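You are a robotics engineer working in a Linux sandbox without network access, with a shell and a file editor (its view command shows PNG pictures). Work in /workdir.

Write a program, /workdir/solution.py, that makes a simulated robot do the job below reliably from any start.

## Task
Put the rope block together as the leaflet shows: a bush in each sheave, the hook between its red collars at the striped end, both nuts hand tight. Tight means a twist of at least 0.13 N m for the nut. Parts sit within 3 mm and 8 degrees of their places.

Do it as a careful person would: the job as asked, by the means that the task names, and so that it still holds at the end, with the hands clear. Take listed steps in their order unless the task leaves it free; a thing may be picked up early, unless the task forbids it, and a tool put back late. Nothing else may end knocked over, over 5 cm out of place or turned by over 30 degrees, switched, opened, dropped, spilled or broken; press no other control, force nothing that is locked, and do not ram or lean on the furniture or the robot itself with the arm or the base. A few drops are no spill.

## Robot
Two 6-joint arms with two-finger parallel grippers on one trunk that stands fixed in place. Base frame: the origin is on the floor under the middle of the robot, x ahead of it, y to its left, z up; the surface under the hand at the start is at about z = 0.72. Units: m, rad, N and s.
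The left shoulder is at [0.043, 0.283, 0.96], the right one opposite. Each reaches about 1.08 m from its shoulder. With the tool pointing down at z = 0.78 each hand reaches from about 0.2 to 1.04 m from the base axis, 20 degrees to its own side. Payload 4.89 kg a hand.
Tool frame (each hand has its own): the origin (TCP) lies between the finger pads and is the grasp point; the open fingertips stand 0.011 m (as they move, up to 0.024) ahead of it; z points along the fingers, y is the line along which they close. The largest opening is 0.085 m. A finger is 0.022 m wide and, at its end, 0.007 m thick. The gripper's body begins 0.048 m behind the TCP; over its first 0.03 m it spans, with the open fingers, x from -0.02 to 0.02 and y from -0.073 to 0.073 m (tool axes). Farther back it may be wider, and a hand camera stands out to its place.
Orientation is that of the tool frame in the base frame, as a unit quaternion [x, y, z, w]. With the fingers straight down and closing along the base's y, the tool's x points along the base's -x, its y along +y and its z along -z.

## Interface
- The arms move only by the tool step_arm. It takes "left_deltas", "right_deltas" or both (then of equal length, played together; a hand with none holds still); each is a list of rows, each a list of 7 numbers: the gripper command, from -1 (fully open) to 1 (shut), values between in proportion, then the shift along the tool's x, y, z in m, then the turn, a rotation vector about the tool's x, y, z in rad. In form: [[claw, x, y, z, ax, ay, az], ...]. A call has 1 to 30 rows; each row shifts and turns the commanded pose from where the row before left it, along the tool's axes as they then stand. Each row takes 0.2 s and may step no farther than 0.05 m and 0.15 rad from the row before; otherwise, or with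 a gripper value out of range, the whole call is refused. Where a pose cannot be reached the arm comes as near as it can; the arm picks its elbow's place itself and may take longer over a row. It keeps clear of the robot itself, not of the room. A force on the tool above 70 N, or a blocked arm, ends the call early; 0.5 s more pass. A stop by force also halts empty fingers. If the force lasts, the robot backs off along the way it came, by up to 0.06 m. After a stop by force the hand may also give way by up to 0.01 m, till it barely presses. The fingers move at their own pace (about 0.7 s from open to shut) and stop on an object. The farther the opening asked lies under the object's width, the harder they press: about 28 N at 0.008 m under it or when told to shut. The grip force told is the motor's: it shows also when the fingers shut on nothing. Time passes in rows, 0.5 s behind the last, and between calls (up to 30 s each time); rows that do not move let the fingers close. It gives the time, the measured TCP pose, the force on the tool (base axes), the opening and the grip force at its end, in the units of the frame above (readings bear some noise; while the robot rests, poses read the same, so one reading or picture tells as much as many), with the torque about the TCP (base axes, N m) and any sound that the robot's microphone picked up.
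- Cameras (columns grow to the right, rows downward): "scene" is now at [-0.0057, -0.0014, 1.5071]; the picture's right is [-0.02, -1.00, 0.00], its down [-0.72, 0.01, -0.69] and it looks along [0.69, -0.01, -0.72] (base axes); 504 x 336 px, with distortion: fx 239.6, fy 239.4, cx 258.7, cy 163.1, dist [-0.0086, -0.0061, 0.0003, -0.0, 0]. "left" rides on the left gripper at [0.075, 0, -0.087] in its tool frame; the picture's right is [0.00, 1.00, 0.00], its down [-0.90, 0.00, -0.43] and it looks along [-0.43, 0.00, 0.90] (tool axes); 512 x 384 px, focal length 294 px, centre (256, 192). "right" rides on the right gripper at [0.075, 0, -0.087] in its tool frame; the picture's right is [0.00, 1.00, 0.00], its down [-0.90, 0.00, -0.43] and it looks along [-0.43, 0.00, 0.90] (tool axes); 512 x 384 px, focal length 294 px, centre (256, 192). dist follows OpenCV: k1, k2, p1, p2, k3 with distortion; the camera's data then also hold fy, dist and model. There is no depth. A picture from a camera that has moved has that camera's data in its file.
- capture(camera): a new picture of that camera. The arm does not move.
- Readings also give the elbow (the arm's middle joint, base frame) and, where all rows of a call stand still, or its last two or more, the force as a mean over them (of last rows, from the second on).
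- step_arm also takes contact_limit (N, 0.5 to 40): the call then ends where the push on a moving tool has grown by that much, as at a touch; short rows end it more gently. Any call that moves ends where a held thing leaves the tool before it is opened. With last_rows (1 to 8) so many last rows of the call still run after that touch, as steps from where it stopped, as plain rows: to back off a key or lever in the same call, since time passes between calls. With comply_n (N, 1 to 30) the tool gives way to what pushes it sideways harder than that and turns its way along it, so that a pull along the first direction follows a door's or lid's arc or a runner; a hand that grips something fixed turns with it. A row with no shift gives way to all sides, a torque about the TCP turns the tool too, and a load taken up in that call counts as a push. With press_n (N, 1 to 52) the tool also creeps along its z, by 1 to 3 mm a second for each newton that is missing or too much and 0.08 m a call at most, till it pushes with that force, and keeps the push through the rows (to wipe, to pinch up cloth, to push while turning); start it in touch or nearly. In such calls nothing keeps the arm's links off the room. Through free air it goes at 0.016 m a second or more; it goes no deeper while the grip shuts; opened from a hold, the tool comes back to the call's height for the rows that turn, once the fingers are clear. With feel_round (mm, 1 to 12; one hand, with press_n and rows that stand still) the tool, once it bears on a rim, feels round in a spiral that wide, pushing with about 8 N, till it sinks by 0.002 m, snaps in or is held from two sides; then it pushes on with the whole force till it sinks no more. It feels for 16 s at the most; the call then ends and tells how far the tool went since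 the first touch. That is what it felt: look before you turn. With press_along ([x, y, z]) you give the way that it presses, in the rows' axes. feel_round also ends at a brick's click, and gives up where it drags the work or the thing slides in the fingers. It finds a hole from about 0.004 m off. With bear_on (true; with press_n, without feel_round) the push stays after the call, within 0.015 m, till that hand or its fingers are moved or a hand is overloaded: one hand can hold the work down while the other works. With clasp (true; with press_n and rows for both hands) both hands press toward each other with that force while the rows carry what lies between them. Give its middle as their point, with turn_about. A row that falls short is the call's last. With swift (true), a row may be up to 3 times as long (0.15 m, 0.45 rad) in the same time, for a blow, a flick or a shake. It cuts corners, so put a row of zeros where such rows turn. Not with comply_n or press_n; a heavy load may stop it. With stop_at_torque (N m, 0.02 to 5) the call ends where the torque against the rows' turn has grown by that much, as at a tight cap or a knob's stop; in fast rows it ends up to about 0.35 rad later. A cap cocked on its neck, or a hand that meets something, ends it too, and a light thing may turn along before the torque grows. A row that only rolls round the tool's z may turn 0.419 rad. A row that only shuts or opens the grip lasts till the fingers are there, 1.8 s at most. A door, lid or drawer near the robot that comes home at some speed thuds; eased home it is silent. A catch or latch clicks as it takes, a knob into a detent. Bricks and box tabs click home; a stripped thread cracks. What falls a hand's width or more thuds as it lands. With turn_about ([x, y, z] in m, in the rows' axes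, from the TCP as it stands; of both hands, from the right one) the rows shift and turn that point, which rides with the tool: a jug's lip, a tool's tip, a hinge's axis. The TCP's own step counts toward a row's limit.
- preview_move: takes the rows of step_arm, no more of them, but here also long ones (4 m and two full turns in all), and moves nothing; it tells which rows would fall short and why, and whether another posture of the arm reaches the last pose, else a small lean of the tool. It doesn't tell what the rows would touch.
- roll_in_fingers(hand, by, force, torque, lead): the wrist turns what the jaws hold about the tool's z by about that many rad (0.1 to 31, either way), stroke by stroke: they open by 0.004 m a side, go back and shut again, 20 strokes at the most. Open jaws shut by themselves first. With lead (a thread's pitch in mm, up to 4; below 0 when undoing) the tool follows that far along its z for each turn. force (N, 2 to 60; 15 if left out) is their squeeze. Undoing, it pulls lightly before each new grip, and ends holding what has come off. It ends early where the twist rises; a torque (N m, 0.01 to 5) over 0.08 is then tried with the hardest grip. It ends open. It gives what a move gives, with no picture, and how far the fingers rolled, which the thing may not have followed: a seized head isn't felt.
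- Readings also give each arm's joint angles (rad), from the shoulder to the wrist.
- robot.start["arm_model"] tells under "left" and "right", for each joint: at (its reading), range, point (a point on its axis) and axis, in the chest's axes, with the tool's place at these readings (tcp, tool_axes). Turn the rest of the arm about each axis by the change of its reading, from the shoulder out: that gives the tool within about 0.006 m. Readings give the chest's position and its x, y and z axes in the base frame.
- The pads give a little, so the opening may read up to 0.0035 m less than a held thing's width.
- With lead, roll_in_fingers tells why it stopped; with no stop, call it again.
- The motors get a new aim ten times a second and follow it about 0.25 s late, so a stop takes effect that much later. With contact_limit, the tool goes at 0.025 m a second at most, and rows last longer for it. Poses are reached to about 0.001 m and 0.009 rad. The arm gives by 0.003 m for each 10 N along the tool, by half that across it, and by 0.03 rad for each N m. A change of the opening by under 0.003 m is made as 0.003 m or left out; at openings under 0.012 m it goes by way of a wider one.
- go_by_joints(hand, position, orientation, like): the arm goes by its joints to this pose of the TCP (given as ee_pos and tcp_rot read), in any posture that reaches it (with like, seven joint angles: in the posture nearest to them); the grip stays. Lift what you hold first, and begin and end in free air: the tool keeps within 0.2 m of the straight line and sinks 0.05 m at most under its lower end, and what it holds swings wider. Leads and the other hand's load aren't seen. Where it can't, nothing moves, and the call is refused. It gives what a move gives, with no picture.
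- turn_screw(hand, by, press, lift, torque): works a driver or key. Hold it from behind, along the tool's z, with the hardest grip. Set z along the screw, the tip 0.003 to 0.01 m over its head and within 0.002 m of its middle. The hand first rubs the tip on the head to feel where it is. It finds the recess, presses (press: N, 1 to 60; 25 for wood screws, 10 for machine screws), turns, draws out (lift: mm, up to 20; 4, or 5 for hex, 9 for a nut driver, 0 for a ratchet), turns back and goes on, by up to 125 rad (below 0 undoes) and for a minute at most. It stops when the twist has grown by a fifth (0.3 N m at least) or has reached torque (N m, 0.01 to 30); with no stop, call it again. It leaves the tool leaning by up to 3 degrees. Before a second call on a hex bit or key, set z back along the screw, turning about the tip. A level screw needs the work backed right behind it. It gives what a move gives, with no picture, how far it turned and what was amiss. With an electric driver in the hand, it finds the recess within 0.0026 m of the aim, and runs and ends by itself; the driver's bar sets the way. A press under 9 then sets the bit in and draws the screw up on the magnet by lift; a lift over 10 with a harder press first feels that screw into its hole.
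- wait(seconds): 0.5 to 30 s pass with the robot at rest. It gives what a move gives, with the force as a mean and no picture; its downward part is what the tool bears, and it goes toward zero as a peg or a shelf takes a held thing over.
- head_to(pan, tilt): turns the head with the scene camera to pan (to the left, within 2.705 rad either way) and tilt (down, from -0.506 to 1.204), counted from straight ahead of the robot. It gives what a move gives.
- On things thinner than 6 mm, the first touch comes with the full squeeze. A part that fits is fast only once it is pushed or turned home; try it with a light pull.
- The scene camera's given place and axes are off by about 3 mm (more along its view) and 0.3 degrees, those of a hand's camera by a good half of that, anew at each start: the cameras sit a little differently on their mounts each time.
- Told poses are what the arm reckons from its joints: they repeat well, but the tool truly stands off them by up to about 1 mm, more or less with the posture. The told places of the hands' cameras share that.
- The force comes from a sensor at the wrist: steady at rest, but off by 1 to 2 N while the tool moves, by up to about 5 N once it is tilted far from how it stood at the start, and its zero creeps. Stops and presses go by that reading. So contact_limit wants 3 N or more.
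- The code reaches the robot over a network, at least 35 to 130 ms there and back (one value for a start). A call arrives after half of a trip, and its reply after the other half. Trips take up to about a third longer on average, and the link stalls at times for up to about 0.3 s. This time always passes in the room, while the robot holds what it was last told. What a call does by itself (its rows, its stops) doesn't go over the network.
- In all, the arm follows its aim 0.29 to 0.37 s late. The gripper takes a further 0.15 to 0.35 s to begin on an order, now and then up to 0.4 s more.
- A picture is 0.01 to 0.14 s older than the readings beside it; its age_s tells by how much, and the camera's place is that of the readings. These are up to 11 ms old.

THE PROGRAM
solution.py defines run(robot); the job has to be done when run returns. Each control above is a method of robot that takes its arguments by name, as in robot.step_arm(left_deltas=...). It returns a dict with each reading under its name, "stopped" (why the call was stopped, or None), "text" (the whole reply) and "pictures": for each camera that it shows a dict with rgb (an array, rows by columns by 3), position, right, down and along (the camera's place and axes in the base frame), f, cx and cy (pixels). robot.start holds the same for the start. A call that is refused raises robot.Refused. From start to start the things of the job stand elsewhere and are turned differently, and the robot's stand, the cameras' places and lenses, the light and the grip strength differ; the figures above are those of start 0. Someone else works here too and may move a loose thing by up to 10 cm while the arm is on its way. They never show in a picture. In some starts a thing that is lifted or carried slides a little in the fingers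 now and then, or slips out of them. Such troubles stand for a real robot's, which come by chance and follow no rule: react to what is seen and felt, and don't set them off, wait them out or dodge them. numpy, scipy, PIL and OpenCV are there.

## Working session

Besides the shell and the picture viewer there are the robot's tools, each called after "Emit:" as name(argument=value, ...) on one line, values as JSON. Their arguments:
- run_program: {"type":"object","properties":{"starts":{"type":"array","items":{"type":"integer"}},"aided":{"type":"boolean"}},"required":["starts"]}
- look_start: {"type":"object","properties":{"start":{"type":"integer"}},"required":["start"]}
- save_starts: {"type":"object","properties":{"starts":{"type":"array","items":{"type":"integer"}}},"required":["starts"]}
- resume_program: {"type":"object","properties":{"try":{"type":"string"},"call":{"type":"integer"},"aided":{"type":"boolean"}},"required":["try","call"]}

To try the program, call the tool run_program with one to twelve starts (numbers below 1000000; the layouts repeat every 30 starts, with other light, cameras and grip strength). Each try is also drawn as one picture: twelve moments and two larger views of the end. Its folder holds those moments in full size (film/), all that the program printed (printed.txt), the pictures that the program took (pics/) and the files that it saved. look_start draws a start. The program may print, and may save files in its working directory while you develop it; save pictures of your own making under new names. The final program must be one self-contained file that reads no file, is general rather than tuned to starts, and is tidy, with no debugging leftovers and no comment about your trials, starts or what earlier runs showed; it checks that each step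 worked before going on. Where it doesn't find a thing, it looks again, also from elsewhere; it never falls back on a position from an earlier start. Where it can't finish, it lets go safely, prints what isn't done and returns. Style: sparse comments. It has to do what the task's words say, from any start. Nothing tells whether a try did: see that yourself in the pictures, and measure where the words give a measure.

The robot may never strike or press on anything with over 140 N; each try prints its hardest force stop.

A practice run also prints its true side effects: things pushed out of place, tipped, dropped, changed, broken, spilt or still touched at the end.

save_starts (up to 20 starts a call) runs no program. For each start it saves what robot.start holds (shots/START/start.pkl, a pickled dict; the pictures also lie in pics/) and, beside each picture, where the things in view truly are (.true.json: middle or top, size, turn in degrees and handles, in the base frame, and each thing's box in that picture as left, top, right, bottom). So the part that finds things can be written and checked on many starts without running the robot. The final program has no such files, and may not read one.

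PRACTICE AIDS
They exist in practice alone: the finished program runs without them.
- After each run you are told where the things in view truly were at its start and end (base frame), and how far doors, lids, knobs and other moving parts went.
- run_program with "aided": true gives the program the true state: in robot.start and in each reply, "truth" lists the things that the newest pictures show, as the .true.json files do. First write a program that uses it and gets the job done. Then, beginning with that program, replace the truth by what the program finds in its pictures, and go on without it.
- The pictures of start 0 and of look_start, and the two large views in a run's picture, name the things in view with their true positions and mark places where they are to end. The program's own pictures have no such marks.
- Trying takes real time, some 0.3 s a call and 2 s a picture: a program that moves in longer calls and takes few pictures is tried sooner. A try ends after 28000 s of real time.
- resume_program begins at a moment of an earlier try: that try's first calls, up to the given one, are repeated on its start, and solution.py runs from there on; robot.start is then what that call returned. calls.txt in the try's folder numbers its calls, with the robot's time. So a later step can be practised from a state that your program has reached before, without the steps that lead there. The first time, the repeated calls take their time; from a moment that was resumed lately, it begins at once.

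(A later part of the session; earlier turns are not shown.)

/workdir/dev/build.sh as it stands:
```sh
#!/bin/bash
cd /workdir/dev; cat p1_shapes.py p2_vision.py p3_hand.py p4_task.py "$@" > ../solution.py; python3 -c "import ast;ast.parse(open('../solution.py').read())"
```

```bash
cd /workdir/dev; cat dbg.py e5.py e6.py vz.py util.py ed.py
```

```text
# ---- development hooks
import pickle as _pk, os as _os, traceback as _tb, functools as _ft
np.set_printoptions(precision=2, suppress=True, linewidth=200)
_N = {'calls': 0, 'fits': [], 'view': None}
_SH = {s.name: s for s in (BACK, REST, *KINDS)}
_LOG = open('log.txt', 'w', buffering=1)
def _log(*a): print('[%d %.0fs]' % (_N['calls'], _N['job'].rig.now['t']), *a, file=_LOG)
def _say(*a): _log(*a); print('[%d]' % _N['calls'], *a)
_call = Rig.call
def _counted(self, control, **kw):
    _N['calls'] += 1
    out = _call(self, control, **kw)
    if out and control != 'capture' and 'as much as was asked' not in out: _log('   stopped: %s' % out[:250])
    snd = [l for l in self.now.get('text', '').split('\n') if 'sound' in l or 'heard' in l]
    if snd: _say('  ', snd)
    return out
Rig.call = _counted
_look = Hand.look
def _saved_look(self):
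    v = _look(self)
    v.number = _N['calls']; v.truth = self.rig.now.get('truth'); v.drawn = []
    job = _N.get('job')
    _pk.dump(dict(pic=self.picture, told=v.told, mount=self.mount, tool=v.tool, gap=self.gap, table=self.table, top=v.top, side=self.side, truth=v.truth, calibrated=self.calibrated,
                  load=self.load and (self.load.name, self.held), block=job.block, done=job.done, parts=[(p.shape.name, p.T) for p in job.bench.parts]), open('v%04d.pkl' % v.number, 'wb'))
    return v
Hand.look = _saved_look
_init = Fit.__init__
def _fit_init(self, *a, **k):
    _init(self, *a, **k); _N['fit'] = self
Fit.__init__ = _fit_init
_TN = {'bush': 'bronze bush', 'spacer': 'long spacer', 'collar': 'hook collar', 'block': 'back cheek'}
_OFF = {'back cheek': (8, 0, 30), 'front cheek': (8, 0, 2), 'middle plate': (-17, 0, 2), 'hook': (42, 2, 7), 'block': (8, 0, 30)}
def _err(fit):
    tr = getattr(fit.view, 'truth', None)
    if not tr: return ''
    c = carry(fit.T, np.array(_OFF.get(fit.shape.name, (0, 0, fit.shape.height * 500))) * MM)
    c2 = [t for t in tr if t['name'] == _TN.get(fit.shape.name, fit.shape.name)]
    if not c2: return 'no truth'
    t = min(c2, key=lambda t: np.linalg.norm(c - t['centre']))
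    return 'err %s tilt %s' % (np.round((c - t['centre']) * 1000, 1), t['tilt']) + (' dyaw %.1f' % np.degrees(wrap(yaw_of(fit.T) - np.radians(t['yaw']), fit.shape.period)) if fit.shape.period else '')
def _desc(f): return '%s m%.2f s%.2f c%.2f at %s %.1f %s' % (f.shape.name, f.match, f.seen, f.colour(), np.round(f.T[:3, 3] * 1000, 1), np.degrees(yaw_of(f.T)), _err(f))
def _wrap(cls, name, before=None, after=None):
    old = getattr(cls, name, None)
    if old is None: return
    @_ft.wraps(old)
    def new(self, *a, **k):
        ctx = before(self, *a, **k) if before else None
        try: out = old(self, *a, **k)
        except Trouble as t:
            if after: after(self, ctx, t, *a, **k)
            raise
        if after: after(self, ctx, out, *a, **k)
        return out
    setattr(cls, name, new)
class _P(_pk.Pickler):
    def persistent_id(self, o):
        if isinstance(o, Shape): return o.name
def _checkpoint(self, *a):
    _log('=== step', self.done, STEPS[min(self.done, 12)][0].name)
    b = self.bench
    st = dict(job={k: v for k, v in vars(self).items() if k not in ('rig', 'bench', 'hands', 'taken', 'tight')}, parts=[dict(vars(p)) for p in b.parts], rest=b.rest and dict(vars(b.rest)), bare=b.bare, front=b.front,
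              hands=[{k: v for k, v in vars(h).items() if k != 'rig'} for h in self.hands], calls=_N['calls'], scene=_N['scene'], arm_model=self.rig.now['arm_model'])
    _P(open('s%04d.pkl' % _N['calls'], 'wb')).dump(st)
_wrap(Job, 'do', _checkpoint)
_wrap(Job, 'refit', None, lambda s, c, o, *a: _log('  refit', _desc(_N['fit'])))
_wrap(Job, 'take', lambda s, h, p, g: _log('take', p.shape.name, h.side, np.round(p.T[:3, 3] * 1000), 'twist %.0f' % np.degrees(h.twist(p.T @ g)), 'spare %.3f' % h.spare(p.T @ g)), lambda s, c, o, h, *a: _log('  gap', h.gap))
_wrap(Job, 'fit_load', lambda s, h, v: h.held.copy(), lambda s, c, o, h, v: _log('  held', _desc(o if isinstance(o, Fit) else _N['fit']), 'moved', (h.held - c)[:3, 3] * 1000, 'tilt %.1f' % np.degrees(tilt_of(h.held)), 'gap', h.gap))
_wrap(Site, 'fit_block', None, lambda s, c, o, *a, **k: _log('  block', 'OK' if o else 'FAILED', _desc(_N['fit'])))
_wrap(Job, 'on_pin', None, lambda s, c, o, step: _log('  on_pin', 'YES' if isinstance(o, np.ndarray) else 'NO', _desc(_N['fit']), 'off', (inv(s.seat(step)) @ _N['fit'].T)[:3, 3] * 1000, 'tilt %.1f swing %.1f' % (np.degrees(tilt_of(_N['fit'].T)), np.degrees(wrap(yaw_of(_N['fit'].T) - yaw_of(s.block))))))
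_wrap(Site, 'calibrate', None, lambda s, c, o, h: _log('calibrated', h.side, h.calibrated, 'table %.1f' % (h.table * 1000), h.mount[:3, 3] * 1000))
_wrap(Site, 'survey', None, lambda s, c, o, *a: _log('survey', a, 'top', s.bench.top[:2, 3], np.degrees(yaw_of(s.bench.top)), 'missing', [m.name for m in KINDS if len(s.bench.best(m, 9)) < s.needed(m)], [(p.shape.name, round(p.score, 2), np.round(p.T[:2, 3] * 1000).tolist()) for p in s.bench.parts if p.score < 0.6 or p not in s.bench.best(p.shape, s.needed(p.shape))]))
_wrap(Hand, 'lower', None, lambda s, c, o, z, *a, **k: _log('  lower', o, 'left %.1f' % ((s.tool[2, 3] - z) * 1000), 'xy', (s.tool - s.aim)[:2, 3] * 1000, s.reading('wrist_force')))
_wrap(Hand, 'rub', lambda s, *a: s.tool, lambda s, c, o, r, p: _log('  rub', s.load and s.load.name, r * 1000, (s.tool - c)[:3, 3] * 1000, s.reading('wrist_force')))
_wrap(Hand, 'rest', None, lambda s, c, o: _log('  rest', o, 'z %.1f' % (s.tool[2, 3] * 1000)))
_wrap(Hand, 'home_in', lambda s, g, l: (_N['calls'], (s.tool - g)[:2, 3] * 1000), lambda s, c, o, g, l: _log('  home', c[1], '->', (s.tool - g)[:2, 3] * 1000, 'dyaw %.2f' % np.degrees(wrap(tool_yaw(s.tool) - tool_yaw(g))), 'n', _N['calls'] - c[0]))
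_wrap(Hand, 'roll', lambda s, *a: (s.tool, s.rig.now['t']), lambda s, c, o, by, tw: _log('  roll %.2f %.2f' % (by, tw), o, 'from %.0f by %.1f' % (np.degrees(s.twist(c[0])), np.degrees(s.heading(s.tool) - s.heading(c[0]))), 'dt %.1f' % (s.rig.now['t'] - c[1]), 'z %.1f' % (s.tool[2, 3] * 1000), (s.tool - c[0])[:3, 3] * 1000, s.rig.now.get('strokes'), s.gap))
_wrap(Site, 'spot_block', None, lambda s, c, o, v: _say('spot_block', bool(o)))
_wrap(Job, 'take_hold', lambda s, step, T: _log('take_hold', step[0].name))
_wrap(Job, 'point_hook', _checkpoint)
_wrap(Job, 'shift', lambda s, parts, f: _say('shift', parts[0].shape.name))
_tinit = Trouble.__init__
def _trouble_init(self, *a): _tinit(self, *a); _log('TROUBLE', *a); print('[%d]' % _N['calls'], end=' ')
Trouble.__init__ = _trouble_init
class _U(_pk.Unpickler):
    def persistent_load(self, n): return _SH[n]
def _part(d):
    p = Part.__new__(Part); vars(p).update(d); return p
def _resume(robot, path):
    st = _U(open(path, 'rb')).load()
    robot.start = dict(robot.start, arm_model=st['arm_model'], pictures=dict({h['side']: h['picture'] for h in st['hands']}, scene=st['scene']))
    job = Job(robot); vars(job).update(st['job'])
    job.bench.bare, job.bench.front = st['bare'], st['front']
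    job.bench.parts = [_part(d) for d in st['parts']]; job.bench.rest = st['rest'] and _part(st['rest'])
    for h, d in zip(job.hands, st['hands']): vars(h).update(d)
    _N['calls'] = st['calls']; _N['job'] = job
    return job
_jinit = Job.__init__
def _job_init(self, robot): _N['job'] = self; _N['scene'] = robot.start['pictures']['scene']; _jinit(self, robot)
Job.__init__ = _job_init
_work = Job.work
def _traced(self):
    try: _work(self)
    except Trouble: raise
    except Exception: _say(_tb.format_exc()); raise
Job.work = _traced
_wrap(Job, 'make_tight', _checkpoint)
_run = run
def run(robot):
    _run(robot); job = _N['job']
    _say('END done', job.done)
# provoked drops
_D = {'armed': False, 'dropped': set(), 'rng': None, 'first': 0}
_play = Hand.play
def _dropping(self, rows, **limits):
    rows = np.array(rows)
    if _D['armed'] and self.load and np.linalg.norm(rows[:, :2].sum(0)) > 0.03:
        _D['armed'] = False
        k = int(_D['rng'].integers(len(rows) // 3, len(rows) + 2))
        rows = np.vstack([rows, np.zeros((6, 6))])[:k + 3][:30]
        claws = [float(np.clip(1 - 2 * w / self.WIDEST, -1, 1)) for w in (self.opening, self.gap + 0.005)]
        self.rig.call('step_arm', **{f'{self.side}_deltas': [[claws[i >= k], *map(float, r)] for i, r in enumerate(rows)]})
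        _play(self, np.zeros((2, 6))); _play(self, np.zeros((1, 6)))
        _D['last'] = self.load
        _log('DROPPED', self.load.name, 'row', k, 'at', self.tool[:3, 3] * 1000)
        return 'dropped'
    return _play(self, rows, **limits)
Hand.play = _dropping
def _arm(self, hand, step):
    if _D['rng'] is None:
        _D['rng'] = np.random.default_rng(int(self.block[0, 3] * 1e3) + SEED); _D['first'] = int(_D['rng'].integers(0, 6)) * 2 if FIRST is None else FIRST
    if self.done >= _D['first'] and self.done not in _D['dropped']:
        _D['dropped'].add(self.done); _D['armed'] = True
_wrap(Job, 'line_up', _arm)
def _landed(self, c, o, *a):
    shape = _D.pop('last', None)
    if shape is None: return
    tr = [t for t in self.rig.now.get('truth') or [] if t['name'] == _TN.get(shape.name, shape.name)]
    B = inv(self.block)
    _say('step', self.done, shape.name, 'landed', [(np.round(carry(B, t['centre']) * 1000).astype(int).tolist(), t['tilt']) for t in tr], 'known', len(self.bench.best(shape, 9)), 'of', self.needed(shape))
    if STOP and len(self.bench.best(shape, 9)) < self.needed(shape):
        _checkpoint(self)
        raise KeyError('odd landing')
_wrap(Job, 'recover', None, _landed)
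Job.work = _work
SEED, FIRST, STOP = 0, None, True
import re as _re, glob as _glob
def run(robot):
    path = sorted(_glob.glob('/workdir/runs/%s/s*.pkl' % CASE))[-1]
    job = _resume(robot, path)
    L = open('/workdir/runs/%s/log.txt' % CASE).read()
    at = np.array(_re.findall(r'DROPPED.* at \[(.*)\]', L)[-1].split(), float) * MM
    job.views_round(at)
import sys,glob
exec(open('p1_shapes.py').read()+open('p2_vision.py').read())
from util import *
SH={s.name:s for s in (REST,BACK,FRONT,PLATE,SHEAVE,BUSH,SPACER,COLLAR,NUT,HOOK)}
def vload(f):
    d=load(f); v=View(d['pic'],d['told'] if 'told' in d else told_place(d['pic']),d['mount'],d['tool'],d['gap'],d['top'] if 'top' in d else (pose((0.56,0.2,d['table']),0.785) if 'start12/' in f else pose((0.525,0.03,d['table'])))); v.d=d; return v
def zoom(v,fits,c=None,half=45,scale=6,gamma=0.6):
    if c is None: c=v.project(carry(fits[0].T,fits[0].shape.middle+UP*fits[0].shape.height/2))
    x0,y0=int(c[0]-half),int(c[1]-half)
    M=np.array([[1/scale,0,x0+0.5/scale-0.5],[0,1/scale,y0+0.5/scale-0.5]])
    im=cv2.warpAffine(v.rgb,M,(2*half*scale,2*half*scale),flags=cv2.INTER_CUBIC|cv2.WARP_INVERSE_MAP)
    im=(255*(np.clip(im,0,255)/255)**gamma).astype(np.uint8)
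    for f in fits:
        if not hasattr(f,'pairs'): continue
        uv=(v.project(carry(f.T,f.pairs[0]))-(x0,y0)+0.5)*scale-0.5
        for (u,w),c in zip(uv,f.pairs[3]): cv2.circle(im,(int(round(u)),int(round(w))),1,(0,255,0) if c>0.5 else (255,0,255),-1)
    return im
import numpy as np, cv2, pickle
def load(f): return pickle.load(open(f,'rb'))
def proj(pic,P):
    d=np.asarray(P)-pic['position']
    z=d@pic['along']
    return np.stack([pic['cx']+pic['f']*(d@pic['right'])/z, pic['cy']+pic['f']*(d@pic['down'])/z],-1)
def rect(pic,c,yaw,w,h,res=0.0002,grid=0.01):
    xs=np.arange(-w/2,w/2+1e-9,res); ys=np.arange(h/2,-h/2-1e-9,-res)
    X,Y=np.meshgrid(xs,ys); ca,sa=np.cos(np.radians(yaw)),np.sin(np.radians(yaw))
    P=np.stack([c[0]+ca*X-sa*Y,c[1]+sa*X+ca*Y,np.full_like(X,c[2])],-1)
    uv=(proj(pic,P)-0.5).astype(np.float32)
    im=cv2.remap(pic['rgb'],uv[...,0],uv[...,1],cv2.INTER_CUBIC)
    im=np.clip(255*(im/255.)**0.7,0,255).astype(np.uint8)
    if grid:
        for gx in np.arange(-int(w/2/grid),int(w/2/grid)+1)*grid:
            for gy in np.arange(-int(h/2/grid),int(h/2/grid)+1)*grid:
                cv2.circle(im,(int(round((gx+w/2)/res)),int(round((h/2-gy)/res))),1,(255,0,255) if abs(gx)+abs(gy)>1e-6 else (0,255,0),-1)
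    return im
def tile(ims,out,cols):
    h=max(i.shape[0] for i in ims); w=max(i.shape[1] for i in ims)
    W=np.zeros((h*((len(ims)+cols-1)//cols),w*cols,3),np.uint8)
    for i,m in enumerate(ims): W[h*(i//cols):h*(i//cols)+m.shape[0],w*(i%cols):w*(i%cols)+m.shape[1]]=m
    cv2.imwrite(out,W[...,::-1])
def sub(path, old, new):
    s = open(path).read()
    assert s.count(old) == 1, (path, s.count(old), old)
    open(path, 'w').write(s.replace(old, new))
def between(path, a, b, new):
    s = open(path).read()
    assert s.count(a) == 1, (a, s.count(a))
    i = s.index(a); j = s.index(b, i + 1)
    open(path, 'w').write(s[:i] + new + s[j:])
```

```bash
cd /workdir/dev; ./build.sh dbg.py; cat last.sh; grep -n "open(" ../solution.py
```

```text
#!/bin/bash
cd /workdir; d=$(ls -d runs/*_start$1 runs/*_start$1_* 2>/dev/null| sort | tail -1); echo $d; cat $d/printed.txt | cut -c1-${2:-260}
1741:_LOG = open('log.txt', 'w', buffering=1)
1759:                  load=self.load and (self.load.name, self.held), block=job.block, done=job.done, parts=[(p.shape.name, p.T) for p in job.bench.parts]), open('v%04d.pkl' % v.number, 'wb'))
1798:    _P(open('s%04d.pkl' % _N['calls'], 'wb')).dump(st)
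1824:    st = _U(open(path, 'rb')).load()
```

Emit:
run_program(starts=[130,131,132,133,134,135,136,137,138,139,140,141], aided=false)

```text
start 130: the program ran to its end; ended at 1140 s after 507 calls; force stops 0; side effects: none; picture: runs/028_start130/film.png
truly, at the start (base frame, m): back cheek middle [0.768, -0.063, 0.75], turned 46.0 degrees; middle plate middle [0.736, 0.219, 0.736], turned -93.0 degrees; front cheek middle [0.834, 0.193, 0.736], turned -93.0 degrees; sheave middle [0.609, 0.16, 0.728], turned -167.0 degrees; bronze bush middle [0.692, -0.268, 0.728], turned -73.0 degrees; long spacer middle [0.742, -0.363, 0.728], turned -170.0 degrees; hook collar middle [0.693, -0.207, 0.726], turned -114.0 degrees; sheave middle [0.726, 0.329, 0.728], turned -65.0 degrees; bronze bush middle [0.623, -0.249, 0.728], turned -116.0 degrees; long spacer middle [0.641, 0.038, 0.728], turned 129.0 degrees; hook collar middle [0.752, -0.266, 0.726], turned -61.0 degrees; hook middle [0.859, -0.247, 0.727], turned -94.0 degrees; nut middle [0.766, -0.193, 0.725], turned -51.0 degrees; nut middle [0.675, -0.354, 0.725], turned -122.0 degrees; plate rest middle [0.785, 0.205, 0.727], turned -93.0 degrees
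truly, at the end (base frame, m): back cheek middle [0.768, -0.064, 0.75], turned 46.0 degrees; middle plate middle [0.75, -0.083, 0.743], turned 46.0 degrees; front cheek middle [0.768, -0.065, 0.764], turned 46.0 degrees; sheave middle [0.762, -0.071, 0.732], turned -152.0 degrees; long spacer middle [0.728, -0.106, 0.753], turned -123.0 degrees; sheave middle [0.762, -0.071, 0.753], turned -20.0 degrees; long spacer middle [0.727, -0.106, 0.732], turned 145.0 degrees; hook middle [0.836, 0.009, 0.743], turned 47.0 degrees; nut middle [0.808, -0.023, 0.771], turned 30.0 degrees; nut middle [0.727, -0.106, 0.771], turned -36.0 degrees; stove leg middle [0.677, 0.795, 0.808], turned -90.0 degrees; pan ring middle [0.785, 0.645, 0.724], turned -90.0 degrees
[182] Looking again: the hook slipped out of the fingers.
[222] Looking again: the collar slipped out of the fingers.
The rope block is put together and both nuts are hand tight.
[507] END done 13

start 131: the program ran to its end; ended at 1312 s after 589 calls; force stops 0; side effects: none; picture: runs/028_start131/film.png
truly, at the start (base frame, m): back cheek middle [0.808, 0.189, 0.75], turned -43.0 degrees; middle plate middle [0.713, 0.421, 0.736], turned -95.0 degrees; front cheek middle [0.811, 0.393, 0.736], turned -95.0 degrees; sheave middle [0.61, 0.21, 0.728], turned -126.0 degrees; bronze bush middle [0.692, 0.065, 0.728], turned -16.0 degrees; long spacer middle [0.691, 0.24, 0.728], turned -164.0 degrees; hook collar middle [0.767, 0.082, 0.726], turned -72.0 degrees; sheave middle [0.6, 0.405, 0.728], turned -93.0 degrees; bronze bush middle [0.61, -0.021, 0.728], turned -89.0 degrees; long spacer middle [0.657, 0.135, 0.728], turned 56.0 degrees; hook collar middle [0.727, -0.044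, 0.726], turned -95.0 degrees; hook middle [0.817, -0.098, 0.727], turned -95.0 degrees; nut middle [0.773, -0.182, 0.725], turned -78.0 degrees; nut middle [0.748, -0.112, 0.725], turned -6.0 degrees; plate rest middle [0.762, 0.406, 0.727], turned -95.0 degrees
truly, at the end (base frame, m): back cheek middle [0.806, 0.188, 0.75], turned -43.0 degrees; middle plate middle [0.788, 0.205, 0.743], turned -43.0 degrees; front cheek middle [0.806, 0.188, 0.764], turned -43.0 degrees; sheave middle [0.8, 0.194, 0.732], turned -174.0 degrees; hook collar middle [0.848, 0.149, 0.73], turned -99.0 degrees; sheave middle [0.8, 0.194, 0.753], turned -166.0 degrees; hook middle [0.881, 0.121, 0.743], turned -42.0 degrees; nut middle [0.849, 0.149, 0.771], turned 1.0 degrees; nut middle [0.764, 0.228, 0.771], turned 64.0 degrees; cash box middle [0.56, -0.87, 0.986], turned 0.0 degrees; plate rest middle [0.762, 0.406, 0.727], turned -95.0 degrees
[121] Looking again: the sheave slipped out of the fingers.
[138] Looking again: the sheave has slid in the fingers.
[155] Looking again: the sheave slipped out of the fingers.
[184] Looking again: the sheave is not where it was.
[243] shift hook
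[462] shift nut
The rope block is put together and both nuts are hand tight.
[589] END done 13

start 132: the program ran to its end; ended at 1105 s after 491 calls; force stops 0; side effects: none; picture: runs/028_start132/film.png
truly, at the start (base frame, m): back cheek middle [0.716, 0.325, 0.75], turned -43.0 degrees; middle plate middle [0.505, 0.539, 0.736], turned -81.0 degrees; front cheek middle [0.607, 0.536, 0.736], turned -81.0 degrees; sheave middle [0.6, 0.261, 0.728], turned 145.0 degrees; bronze bush middle [0.728, 0.081, 0.728], turned -75.0 degrees; long spacer middle [0.941, 0.336, 0.728], turned 104.0 degrees; hook collar middle [0.709, 0.157, 0.726], turned -36.0 degrees; sheave middle [0.466, 0.416, 0.728], turned -55.0 degrees; bronze bush middle [0.831, 0.13, 0.728], turned -62.0 degrees; long spacer middle [0.989, 0.04, 0.728], turned -83.0 degrees; hook collar middle [0.86, 0.158, 0.726], turned -48.0 degrees; hook middle [0.886, 0.246, 0.727], turned -24.0 degrees; nut middle [0.804, 0.088, 0.725], turned -79.0 degrees; nut middle [0.822, 0.018, 0.725], turned -22.0 degrees; plate rest middle [0.556, 0.537, 0.727], turned -81.0 degrees; leaflet middle [0.904, 0.565, 0.853], turned -45.0 degrees
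truly, at the end (base frame, m): back cheek middle [0.712, 0.327, 0.75], turned -42.0 degrees; middle plate middle [0.694, 0.344, 0.743], turned -42.0 degrees; front cheek middle [0.712, 0.327, 0.764], turned -42.0 degrees; sheave middle [0.707, 0.333, 0.732], turned 103.0 degrees; hook collar middle [0.755, 0.288, 0.73], turned -63.0 degrees; sheave middle [0.707, 0.333, 0.753], turned -112.0 degrees; hook middle [0.788, 0.261, 0.743], turned -41.0 degrees; nut middle [0.67, 0.366, 0.771], turned -43.0 degrees; nut middle [0.755, 0.288, 0.771], turned 10.0 degrees; plate rest middle [0.556, 0.537, 0.727], turned -81.0 degrees
[216] shift spacer
The rope block is put together and both nuts are hand tight.
[491] END done 13

start 133: the program ran to its end; ended at 1364 s after 596 calls; force stops 0; side effects: none; picture: runs/028_start133/film.png
truly, at the start (base frame, m): back cheek middle [0.806, 0.092, 0.75], turned 84.0 degrees; middle plate middle [0.702, 0.321, 0.736], turned -85.0 degrees; front cheek middle [0.803, 0.31, 0.736], turned -85.0 degrees; sheave middle [0.633, 0.099, 0.728], turned -157.0 degrees; bronze bush middle [0.624, -0.16, 0.728], turned -61.0 degrees; long spacer middle [0.715, 0.064, 0.728], turned 84.0 degrees; hook collar middle [0.633, -0.091, 0.726], turned -82.0 degrees; sheave middle [0.594, 0.276, 0.728], turned -111.0 degrees; bronze bush middle [0.729, -0.216, 0.728], turned -67.0 degrees; long spacer middle [0.664, -0.002, 0.728], turned 180.0 degrees; hook collar middle [0.663, -0.209, 0.726], turned -94.0 degrees; hook middle [0.823, -0.149, 0.727], turned 0.0 degrees; nut middle [0.569, -0.182, 0.725], turned -84.0 degrees; nut middle [0.706, -0.167, 0.725], turned -82.0 degrees; plate rest middle [0.753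, 0.315, 0.727], turned -85.0 degrees; leaflet middle [1.005, 0.028, 0.853], turned -87.0 degrees
truly, at the end (base frame, m): back cheek middle [0.807, 0.093, 0.75], turned 83.0 degrees; middle plate middle [0.804, 0.069, 0.743], turned 83.0 degrees; front cheek middle [0.807, 0.094, 0.764], turned 83.0 degrees; sheave middle [0.806, 0.086, 0.753], turned 121.0 degrees; sheave middle [0.806, 0.086, 0.732], turned 152.0 degrees; hook middle [0.817, 0.193, 0.743], turned 83.0 degrees; nut middle [0.8, 0.036, 0.771], turned -9.0 degrees; nut middle [0.814, 0.151, 0.771], turned 0.0 degrees; plate rest middle [0.743, 0.313, 0.727], turned -85.0 degrees; stove leg middle [0.677, 0.845, 0.808], turned -90.0 degrees
[49] Looking again: the collar slipped out of the fingers.
[64] Looking again: the collar slipped out of the fingers.
[176] Looking again: the middle plate has slid in the fingers.
[212] shift hook
[223] Looking again: the hook slipped out of the fingers.
[227] shift hook
[241] shift front cheek
[252] Looking again: the front cheek slipped out of the fingers.
[256] shift front cheek
[346] shift bush
The rope block is put together and both nuts are hand tight.
[596] END done 13

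start 134: the program ran to its end; ended at 1127 s after 483 calls; force stops 0; side effects: none; picture: runs/028_start134/film.png
truly, at the start (base frame, m): back cheek middle [0.698, 0.043, 0.75], turned -63.0 degrees; middle plate middle [0.73, 0.304, 0.736], turned -62.0 degrees; front cheek middle [0.828, 0.333, 0.736], turned -62.0 degrees; sheave middle [0.617, 0.178, 0.728], turned 69.0 degrees; bronze bush middle [0.571, -0.131, 0.728], turned -89.0 degrees; long spacer middle [0.637, -0.08, 0.728], turned -26.0 degrees; hook collar middle [0.709, -0.127, 0.726], turned -108.0 degrees; sheave middle [0.607, 0.315, 0.728], turned -118.0 degrees; bronze bush middle [0.615, -0.182, 0.728], turned -94.0 degrees; long spacer middle [0.719, -0.34, 0.728], turned 107.0 degrees; hook collar middle [0.688, -0.197, 0.726], turned -99.0 degrees; hook middle [0.793, -0.173, 0.727], turned 87.0 degrees; nut middle [0.593, -0.297, 0.725], turned -81.0 degrees; nut middle [0.725, -0.237, 0.725], turned -123.0 degrees; plate rest middle [0.779, 0.318, 0.727], turned -62.0 degrees
truly, at the end (base frame, m): back cheek middle [0.697, 0.041, 0.75], turned -64.0 degrees; middle plate middle [0.686, 0.063, 0.743], turned -63.0 degrees; front cheek middle [0.697, 0.042, 0.764], turned -64.0 degrees; hook middle [0.743, -0.048, 0.743], turned -63.0 degrees; nut middle [0.723, -0.011, 0.771], turned -89.0 degrees; plate rest middle [0.779, 0.318, 0.727], turned -62.0 degrees; stove leg middle [0.677, 0.845, 0.808], turned -90.0 degrees
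[95] Looking again: the bush is not where it was.
The rope block is put together and both nuts are hand tight.
[483] END done 13

start 135: the program ran to its end; ended at 1097 s after 483 calls; force stops 0; side effects: none; picture: runs/028_start135/film.png
truly, at the start (base frame, m): back cheek middle [0.732, 0.011, 0.75], turned 166.0 degrees; middle plate middle [0.75, 0.317, 0.736], turned -123.0 degrees; front cheek middle [0.822, 0.246, 0.736], turned -123.0 degrees; sheave middle [0.591, 0.176, 0.728], turned -94.0 degrees; bronze bush middle [0.67, -0.16, 0.728], turned 14.0 degrees; long spacer middle [0.619, 0.062, 0.728], turned -60.0 degrees; hook collar middle [0.715, -0.106, 0.726], turned -80.0 degrees; sheave middle [0.603, 0.355, 0.728], turned -68.0 degrees; bronze bush middle [0.568, -0.169, 0.728], turned -8.0 degrees; long spacer middle [0.588, 0.109, 0.728], turned 128.0 degrees; hook collar middle [0.624, -0.086, 0.726], turned -104.0 degrees; hook middle [0.829, -0.189, 0.727], turned -59.0 degrees; nut middle [0.744, -0.27, 0.725], turned -101.0 degrees; nut middle [0.721, -0.207, 0.725], turned -92.0 degrees; plate rest middle [0.786, 0.281, 0.727], turned -123.0 degrees
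truly, at the end (base frame, m): back cheek middle [0.731, 0.011, 0.75], turned 164.0 degrees; middle plate middle [0.755, 0.004, 0.743], turned 165.0 degrees; front cheek middle [0.731, 0.011, 0.764], turned 164.0 degrees; hook middle [0.634, 0.037, 0.743], turned 164.0 degrees; stove leg middle [0.677, 0.845, 0.808], turned -90.0 degrees
The rope block is put together and both nuts are hand tight.
[483] END done 13

start 136: the program ran to its end; ended at 1192 s after 489 calls; force stops 0; side effects: none; picture: runs/028_start136/film.png
truly, at the start (base frame, m): back cheek middle [0.82, 0.073, 0.75], turned 169.0 degrees; middle plate middle [0.745, 0.327, 0.736], turned -80.0 degrees; front cheek middle [0.847, 0.325, 0.736], turned -80.0 degrees; sheave middle [0.729, 0.182, 0.728], turned 126.0 degrees; bronze bush middle [0.623, -0.061, 0.728], turned -97.0 degrees; long spacer middle [0.602, -0.01, 0.728], turned 123.0 degrees; hook collar middle [0.777, -0.176, 0.726], turned -70.0 degrees; sheave middle [0.624, 0.154, 0.728], turned -114.0 degrees; bronze bush middle [0.617, -0.118, 0.728], turned -59.0 degrees; long spacer middle [0.577, 0.069, 0.728], turned 78.0 degrees; hook collar middle [0.829, -0.193, 0.726], turned -110.0 degrees; hook middle [0.85, -0.083, 0.727], turned -86.0 degrees; nut middle [0.58, -0.216, 0.725], turned -60.0 degrees; nut middle [0.689, -0.299, 0.725], turned -64.0 degrees; plate rest middle [0.796, 0.325, 0.727], turned -80.0 degrees
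truly, at the end (base frame, m): back cheek middle [0.818, 0.073, 0.75], turned 167.0 degrees; middle plate middle [0.843, 0.067, 0.743], turned 167.0 degrees; front cheek middle [0.818, 0.073, 0.764], turned 166.0 degrees; sheave middle [0.826, 0.071, 0.753], turned 128.0 degrees; hook collar middle [0.762, 0.087, 0.73], turned -105.0 degrees; sheave middle [0.826, 0.071, 0.732], turned -112.0 degrees; hook middle [0.72, 0.095, 0.743], turned 167.0 degrees; nut middle [0.762, 0.087, 0.771], turned -24.0 degrees; stove leg middle [0.677, 0.845, 0.808], turned -90.0 degrees; plate rest middle [0.796, 0.325, 0.727], turned -80.0 degrees
[42] Looking again: the collar is not where it was.
The rope block is put together and both nuts are hand tight.
[489] END done 13

start 137: the program ran to its end; ended at 1226 s after 529 calls; force stops 0; side effects: none; picture: runs/028_start137/film.png
truly, at the start (base frame, m): back cheek middle [0.698, -0.01, 0.75], turned -19.0 degrees; middle plate middle [0.727, 0.243, 0.736], turned -79.0 degrees; front cheek middle [0.829, 0.244, 0.736], turned -79.0 degrees; sheave middle [0.631, 0.186, 0.728], turned -14.0 degrees; bronze bush middle [0.716, -0.155, 0.728], turned -4.0 degrees; long spacer middle [0.842, 0.109, 0.728], turned -146.0 degrees; hook collar middle [0.846, -0.065, 0.726], turned -94.0 degrees; sheave middle [0.662, 0.365, 0.728], turned 92.0 degrees; bronze bush middle [0.637, -0.119, 0.728], turned -79.0 degrees; long spacer middle [0.58, 0.076, 0.728], turned 79.0 degrees; hook collar middle [0.662, -0.185, 0.726], turned -116.0 degrees; hook middle [0.811, -0.155, 0.727], turned 175.0 degrees; nut middle [0.652, -0.235, 0.725], turned -78.0 degrees; nut middle [0.598, -0.22, 0.725],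 turned -62.0 degrees; plate rest middle [0.778, 0.243, 0.727], turned -79.0 degrees
truly, at the end (base frame, m): back cheek middle [0.695, -0.009, 0.75], turned -19.0 degrees; middle plate middle [0.672, 0.0, 0.743], turned -19.0 degrees; front cheek middle [0.696, -0.009, 0.764], turned -19.0 degrees; hook collar middle [0.75, -0.028, 0.73], turned -91.0 degrees; hook middle [0.79, -0.041, 0.743], turned -20.0 degrees; nut middle [0.641, 0.01, 0.771], turned -26.0 degrees; nut middle [0.75, -0.028, 0.771], turned -14.0 degrees; stove leg middle [0.677, 0.845, 0.808], turned -90.0 degrees
[174] shift collar
[201] Looking again: the hook slipped out of the fingers.
[243] Looking again: the collar slipped out of the fingers.
The rope block is put together and both nuts are hand tight.
[529] END done 13

start 138: the program ran to its end; ended at 1155 s after 497 calls; force stops 0; side effects: none; picture: runs/028_start138/film.png
truly, at the start (base frame, m): back cheek middle [0.659, 0.071, 0.75], turned -12.0 degrees; middle plate middle [0.742, 0.249, 0.736], turned -82.0 degrees; front cheek middle [0.844, 0.243, 0.736], turned -82.0 degrees; sheave middle [0.643, 0.288, 0.728], turned -49.0 degrees; bronze bush middle [0.666, -0.153, 0.728], turned -86.0 degrees; long spacer middle [0.79, -0.236, 0.728], turned -39.0 degrees; hook collar middle [0.642, -0.048, 0.726], turned -92.0 degrees; sheave middle [0.715, 0.385, 0.728], turned -93.0 degrees; bronze bush middle [0.699, -0.087, 0.728], turned -79.0 degrees; long spacer middle [0.726, -0.28, 0.728], turned 31.0 degrees; hook collar middle [0.72, -0.157, 0.726], turned -93.0 degrees; hook middle [0.821, -0.006, 0.727], turned -80.0 degrees; nut middle [0.626, -0.196, 0.725], turned -110.0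 degrees; nut middle [0.774, -0.186, 0.725], turned -78.0 degrees; plate rest middle [0.793, 0.245, 0.727], turned -82.0 degrees
truly, at the end (base frame, m): back cheek middle [0.658, 0.072, 0.75], turned -12.0 degrees; middle plate middle [0.634, 0.077, 0.743], turned -12.0 degrees; front cheek middle [0.658, 0.072, 0.764], turned -12.0 degrees; hook collar middle [0.715, 0.06, 0.73], turned -74.0 degrees; hook middle [0.757, 0.053, 0.743], turned -11.0 degrees; nut middle [0.715, 0.06, 0.771], turned -68.0 degrees; nut middle [0.601, 0.084, 0.771], turned -130.0 degrees
[223] Looking again: the spacer is not where it was.
[342]    ['heard: thud']
[342] Looking again: the nut slipped out of the fingers.
The rope block is put together and both nuts are hand tight.
[497] END done 13

start 139: the program ran to its end; ended at 1139 s after 486 calls; force stops 0; side effects: none; picture: runs/028_start139/film.png
truly, at the start (base frame, m): back cheek middle [0.71, 0.083, 0.75], turned 1.0 degrees; middle plate middle [0.711, 0.319, 0.736], turned -118.0 degrees; front cheek middle [0.79, 0.254, 0.736], turned -118.0 degrees; sheave middle [0.598, 0.232, 0.728], turned 78.0 degrees; bronze bush middle [0.723, -0.063, 0.728], turned -75.0 degrees; long spacer middle [0.912, -0.207, 0.728], turned -6.0 degrees; hook collar middle [0.671, -0.106, 0.726], turned -91.0 degrees; sheave middle [0.608, 0.372, 0.728], turned -103.0 degrees; bronze bush middle [0.618, -0.117, 0.728], turned -115.0 degrees; long spacer middle [0.64, 0.006, 0.728], turned -40.0 degrees; hook collar middle [0.727, -0.2, 0.726], turned -111.0 degrees; hook middle [0.811, -0.184, 0.727], turned -70.0 degrees; nut middle [0.601, -0.206, 0.725], turned -120.0 degrees; nut middle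 [0.663, -0.231, 0.725], turned -82.0 degrees; plate rest middle [0.75, 0.286, 0.727], turned -118.0 degrees; pan ring middle [0.785, 0.695, 0.724], turned -90.0 degrees
truly, at the end (base frame, m): back cheek middle [0.71, 0.083, 0.75], turned 2.0 degrees; middle plate middle [0.685, 0.082, 0.743], turned 2.0 degrees; front cheek middle [0.71, 0.083, 0.764], turned 2.0 degrees; hook middle [0.81, 0.089, 0.743], turned 4.0 degrees; nut middle [0.768, 0.085, 0.771], turned -65.0 degrees; nut middle [0.652, 0.081, 0.771], turned -19.0 degrees; plate rest middle [0.75, 0.286, 0.727], turned -118.0 degrees; stove leg middle [0.677, 0.845, 0.808], turned -90.0 degrees
[164] shift hook
The rope block is put together and both nuts are hand tight.
[486] END done 13

start 140: the program ran to its end; ended at 1178 s after 484 calls; force stops 0; side effects: none; picture: runs/028_start140/film.png
truly, at the start (base frame, m): back cheek middle [0.667, 0.036, 0.75], turned 1.0 degrees; middle plate middle [0.717, 0.282, 0.736], turned -62.0 degrees; front cheek middle [0.815, 0.311, 0.736], turned -62.0 degrees; sheave middle [0.719, 0.139, 0.728], turned -14.0 degrees; bronze bush middle [0.663, -0.089, 0.728], turned -109.0 degrees; long spacer middle [0.808, 0.117, 0.728], turned -118.0 degrees; hook collar middle [0.657, -0.042, 0.726], turned -105.0 degrees; sheave middle [0.596, 0.31, 0.728], turned -122.0 degrees; bronze bush middle [0.589, -0.048, 0.728], turned -71.0 degrees; long spacer middle [0.753, -0.182, 0.728], turned 16.0 degrees; hook collar middle [0.724, -0.055, 0.726], turned -70.0 degrees; hook middle [0.836, -0.029, 0.727], turned -109.0 degrees; nut middle [0.623, -0.13, 0.725], turned 82.0 degrees; nut middle [0.732, -0.1, 0.725], turned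 -108.0 degrees; plate rest middle [0.766, 0.296, 0.727], turned -62.0 degrees
truly, at the end (base frame, m): back cheek middle [0.668, 0.036, 0.75], turned 1.0 degrees; middle plate middle [0.643, 0.036, 0.743], turned 2.0 degrees; front cheek middle [0.669, 0.036, 0.764], turned 1.0 degrees; sheave middle [0.661, 0.036, 0.753], turned 3.0 degrees; sheave middle [0.66, 0.036, 0.732], turned -120.0 degrees; hook middle [0.768, 0.041, 0.743], turned 3.0 degrees; nut middle [0.726, 0.038, 0.771], turned 158.0 degrees; nut middle [0.61, 0.035, 0.771], turned -73.0 degrees; plate rest middle [0.766, 0.296, 0.727], turned -62.0 degrees
[228] Looking again: the spacer is not where it was.
The rope block is put together and both nuts are hand tight.
[484] END done 13

start 141: the program ran to its end; ended at 1174 s after 492 calls; force stops 0; side effects: none; picture: runs/028_start141/film.png
truly, at the start (base frame, m): back cheek middle [0.716, 0.164, 0.75], turned 52.0 degrees; middle plate middle [0.712, 0.412, 0.736], turned -90.0 degrees; front cheek middle [0.813, 0.393, 0.736], turned -90.0 degrees; sheave middle [0.586, 0.35, 0.728], turned -84.0 degrees; bronze bush middle [0.711, -0.111, 0.728], turned -86.0 degrees; long spacer middle [0.573, 0.218, 0.728], turned -146.0 degrees; hook collar middle [0.757, -0.05, 0.726], turned -124.0 degrees; sheave middle [0.604, 0.43, 0.728], turned -97.0 degrees; bronze bush middle [0.64, -0.032, 0.728], turned -100.0 degrees; long spacer middle [0.59, -0.122, 0.728], turned 74.0 degrees; hook collar middle [0.667, 0.026, 0.726], turned -62.0 degrees; hook middle [0.855, -0.116, 0.727], turned 171.0 degrees; nut middle [0.629, -0.177, 0.725], turned -75.0 degrees; nut middle [0.742, -0.159, 0.725], turned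 -82.0 degrees; plate rest middle [0.763, 0.401, 0.727], turned -90.0 degrees
truly, at the end (base frame, m): back cheek middle [0.714, 0.164, 0.75], turned 52.0 degrees; middle plate middle [0.699, 0.145, 0.743], turned 52.0 degrees; front cheek middle [0.715, 0.164, 0.764], turned 52.0 degrees; hook middle [0.775, 0.245, 0.743], turned 53.0 degrees; nut middle [0.75, 0.21, 0.771], turned 6.0 degrees; plate rest middle [0.762, 0.401, 0.727], turned -90.0 degrees
[172] shift hook
The rope block is put together and both nuts are hand tight.
[492] END done 13
```

```bash
cd /workdir; for s in 130 131 132 133 134 135 136 137 138 139 140 141; do echo "== $s"; grep -E "roll 0.30" -A3 runs/028_start$s/log.txt | grep -E "roll|on_pin" | cut -c1-170; done; grep -h "stopped" runs/028_start130/log.txt | sed 's/^\[[^]]*\]//' | sort | uniq -c | sort -rn | head
```

```text
== 130
[479 1031s]   roll 0.30 0.22 True from 52 by -11.8 dt 13.4 z 794.5 [-0.1  0.   0. ] 2 0.0262
[483 1035s]   on_pin YES nut m0.92 s0.82 c1.00 at [ 727.1 -106.1  766.8] 84.9  off [0.18 0.51 0.97] tilt 0.7 swing 39.0
[502 1132s]   roll 0.30 0.22 True from 55 by -13.1 dt 13.6 z 793.4 [0.1 0.  0.1] 2 0.0262
[506 1136s]   on_pin YES nut m0.88 s0.83 c1.00 at [808.2 -23.3 767.6] 91.1  off [-0.45  0.3   1.97] tilt 0.7 swing 45.3
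== 131
[563 1212s]   roll 0.30 0.22 True from 47 by -6.8 dt 13.5 z 794.0 [-0.1  0.2  0.1] 2 0.0265
[567 1216s]   on_pin YES nut m0.96 s0.83 c1.00 at [762.9 225.8 768.2] 5.1  off [-0.02  0.01  2.22] tilt 0.3 swing 47.7
[584 1302s]   roll 0.30 0.22 True from 54 by -12.0 dt 13.8 z 793.6 [ 0.1 -0.1  0.1] 2 0.0265
[588 1308s]   on_pin YES nut m0.92 s0.83 c1.00 at [847.8 147.  767.9] 2.2  off [-0.59  0.03  2.  ] tilt 0.5 swing 45.2
== 132
[463 991s]   roll 0.30 0.22 True from 51 by -11.3 dt 13.4 z 793.1 [0. 0. 0.] 2 0.0265
[467 995s]   on_pin YES nut m0.95 s0.82 c1.00 at [669.  365.7 767.7] -42.3  off [-0.03 -0.04  2.19] tilt 0.6 swing -0.1
[486 1098s]   roll 0.30 0.22 True from 51 by -10.7 dt 13.6 z 795.1 [-0.2  0.1  0. ] 2 0.0265
[490 1102s]   on_pin YES nut m0.95 s0.81 c1.00 at [755.3 288.6 766.1] 8.6  off [-0.41  1.07  0.5 ] tilt 0.8 swing 51.2
== 133
[568 1252s]   roll 0.30 0.22 True from 50 by -10.6 dt 13.6 z 793.9 [0.  0.1 0. ] 2 0.0262
[572 1256s]   on_pin YES nut m0.92 s0.85 c1.00 at [799.7  34.4 768.8] 111.8  off [-0.79  0.4   2.68] tilt 1.1 swing 28.5
[591 1356s]   roll 0.30 0.22 True from 56 by -15.0 dt 14.0 z 793.7 [-0.5  0.1  0. ] 2 0.0262
[595 1360s]   on_pin YES nut m0.90 s0.85 c1.00 at [813.4 149.8 768.6] 120.4  off [-1.11  0.59  2.7 ] tilt 0.8 swing 37.6
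== 134
[453 1003s]   roll 0.30 0.22 True from 52 by -10.0 dt 13.9 z 792.5 [0.2 0.3 0. ] 2 0.0259
[457 1007s]   on_pin YES nut m0.96 s0.83 c1.00 at [671.1  92.1 766.8] -17.4  off [0.71 0.09 1.74] tilt 0.4 swing 46.0
[478 1119s]   roll 0.30 0.22 True from 49 by -8.4 dt 13.6 z 793.8 [-0.4  0.   0.1] 2 0.0259
[482 1123s]   on_pin YES nut m0.95 s0.83 c1.00 at [722.2 -12.3 767.5] -27.9  off [0.72 0.23 2.14] tilt 0.4 swing 36.0
== 135
[457 1000s]   roll 0.30 0.22 True from 51 by -12.2 dt 13.4 z 793.6 [ 0.1 -0.1  0.1] 2 0.0265
[461 1004s]   on_pin YES nut m0.95 s0.82 c1.00 at [786.7  -4.9 766.3] -149.5  off [ 0.07 -0.39  0.77] tilt 1.3 swing 46.3
[478 1089s]   roll 0.30 0.22 True from 54 by -13.5 dt 14.3 z 792.6 [-0.3  0.2  0.1] 2 0.0265
[482 1093s]   on_pin YES nut m0.94 s0.82 c1.00 at [674.8  26.4 766. ] -145.0  off [-0.02 -0.35  0.49] tilt 1.4 swing 50.6
== 136
[459 1063s]   roll 0.30 0.22 True from 51 by -11.3 dt 14.0 z 794.7 [-0.1  0.4  0.3] 2 0.026
[463 1068s]   on_pin YES nut m0.94 s0.82 c1.00 at [874.8  60.1 765.7] 174.2  off [-0.38 -0.53  0.39] tilt 1.0 swing 7.5
[484 1183s]   roll 0.30 0.22 True from 37 by -15.2 dt 13.9 z 792.4 [0.  0.2 0. ] 2 0.026
[488 1188s]   on_pin YES nut m0.96 s0.82 c1.00 at [761.6  86.7 765.5] -144.2  off [-0.84 -0.59  0.12] tilt 1.0 swing 49.1
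== 137
[501 1112s]   roll 0.30 0.22 True from 42 by -11.5 dt 14.1 z 793.4 [0.1 0.3 0.1] 2 0.0261
[505 1117s]   on_pin YES nut m0.83 s1.00 c1.00 at [639.    7.6 768.7] 34.8  off [-0.61 -0.18  3.05] tilt 1.2 swing 52.6
[524 1217s]   roll 0.30 0.22 True from 55 by -15.5 dt 13.9 z 793.1 [ 0.2  0.6 -0.9] 2 0.0261
[528 1221s]   on_pin YES nut m0.83 s0.85 c0.99 at [749.2 -28.5 768.2] -13.5  off [-1.06 -0.44  2.68] tilt 0.8 swing 5.7
== 138
[473 1069s]   roll 0.30 0.22 True from 50 by -9.5 dt 13.6 z 793.5 [-0.2 -0.5 -0.7] 2 0.0263
[477 1073s]   on_pin YES nut m0.95 s0.82 c1.00 at [600.9  83.1 767.5] -10.1  off [-0.16  0.04  2.12] tilt 0.4 swing 1.6
[492 1148s]   roll 0.30 0.22 True from 55 by -13.3 dt 14.2 z 792.7 [-0.2  0.   0. ] 2 0.0263
[496 1152s]   on_pin YES nut m0.94 s0.83 c1.00 at [714.1  59.5 767.5] -6.5  off [-0.55 -0.11  2.44] tilt 0.3 swing 5.5
== 139
[460 1040s]   roll 0.30 0.22 True from 40 by -10.2 dt 13.5 z 792.5 [0. 0. 0.] 2 0.026
[464 1044s]   on_pin YES nut m0.94 s0.85 c1.00 at [651.   80.7 767.7] 41.6  off [-0.47  0.14  2.47] tilt 0.4 swing 39.3
[481 1131s]   roll 0.30 0.22 True from 56 by -14.8 dt 13.9 z 792.3 [ 0.1  0.2 -1.2] 2 0.026
[485 1135s]   on_pin YES nut m0.85 s0.83 c1.00 at [766.9  84.8 766.7] -4.1  off [-0.68  0.03  1.88] tilt 0.3 swing -6.2
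== 140
[456 1064s]   roll 0.30 0.22 True from 61 by -12.0 dt 13.6 z 793.2 [-0.2  0.2  0. ] 2 0.026
[460 1068s]   on_pin YES nut m0.96 s0.81 c1.00 at [610.2  34.6 765.5] 48.1  off [-0.05  0.99  0.25] tilt 0.5 swing 46.0
[479 1169s]   roll 0.30 0.22 True from 57 by -13.7 dt 14.3 z 793.6 [-0.3  0.2  0.3] 2 0.026
[483 1173s]   on_pin YES nut m0.90 s0.83 c1.00 at [725.7  37.1 767.3] 38.2  off [-0.65  0.02  2.17] tilt 0.4 swing 36.7
== 141
[462 1051s]   roll 0.30 0.22 True from 38 by -10.3 dt 13.5 z 793.2 [-0.2  0.1 -0.1] 2 0.026
[466 1055s]   on_pin YES nut m0.94 s0.85 c1.00 at [678.4 117.7 768.4] 44.7  off [-0.35  0.4   2.74] tilt 0.4 swing -7.5
[487 1166s]   roll 0.30 0.22 True from 55 by -12.5 dt 13.8 z 792.8 [ 0.   0.1 -0.1] 2 0.026
[491 1170s]   on_pin YES nut m0.95 s0.83 c1.00 at [749.6 209.7 768.2] 67.5  off [-0.83  0.17  2.73] tilt 0.4 swing 15.0
      4     stopped: the twist at the wrist rose to the torque asked for
      2     stopped: stopped in row 5 (right hand): the held thing left the tool; the commanded pose is now the measured one
```

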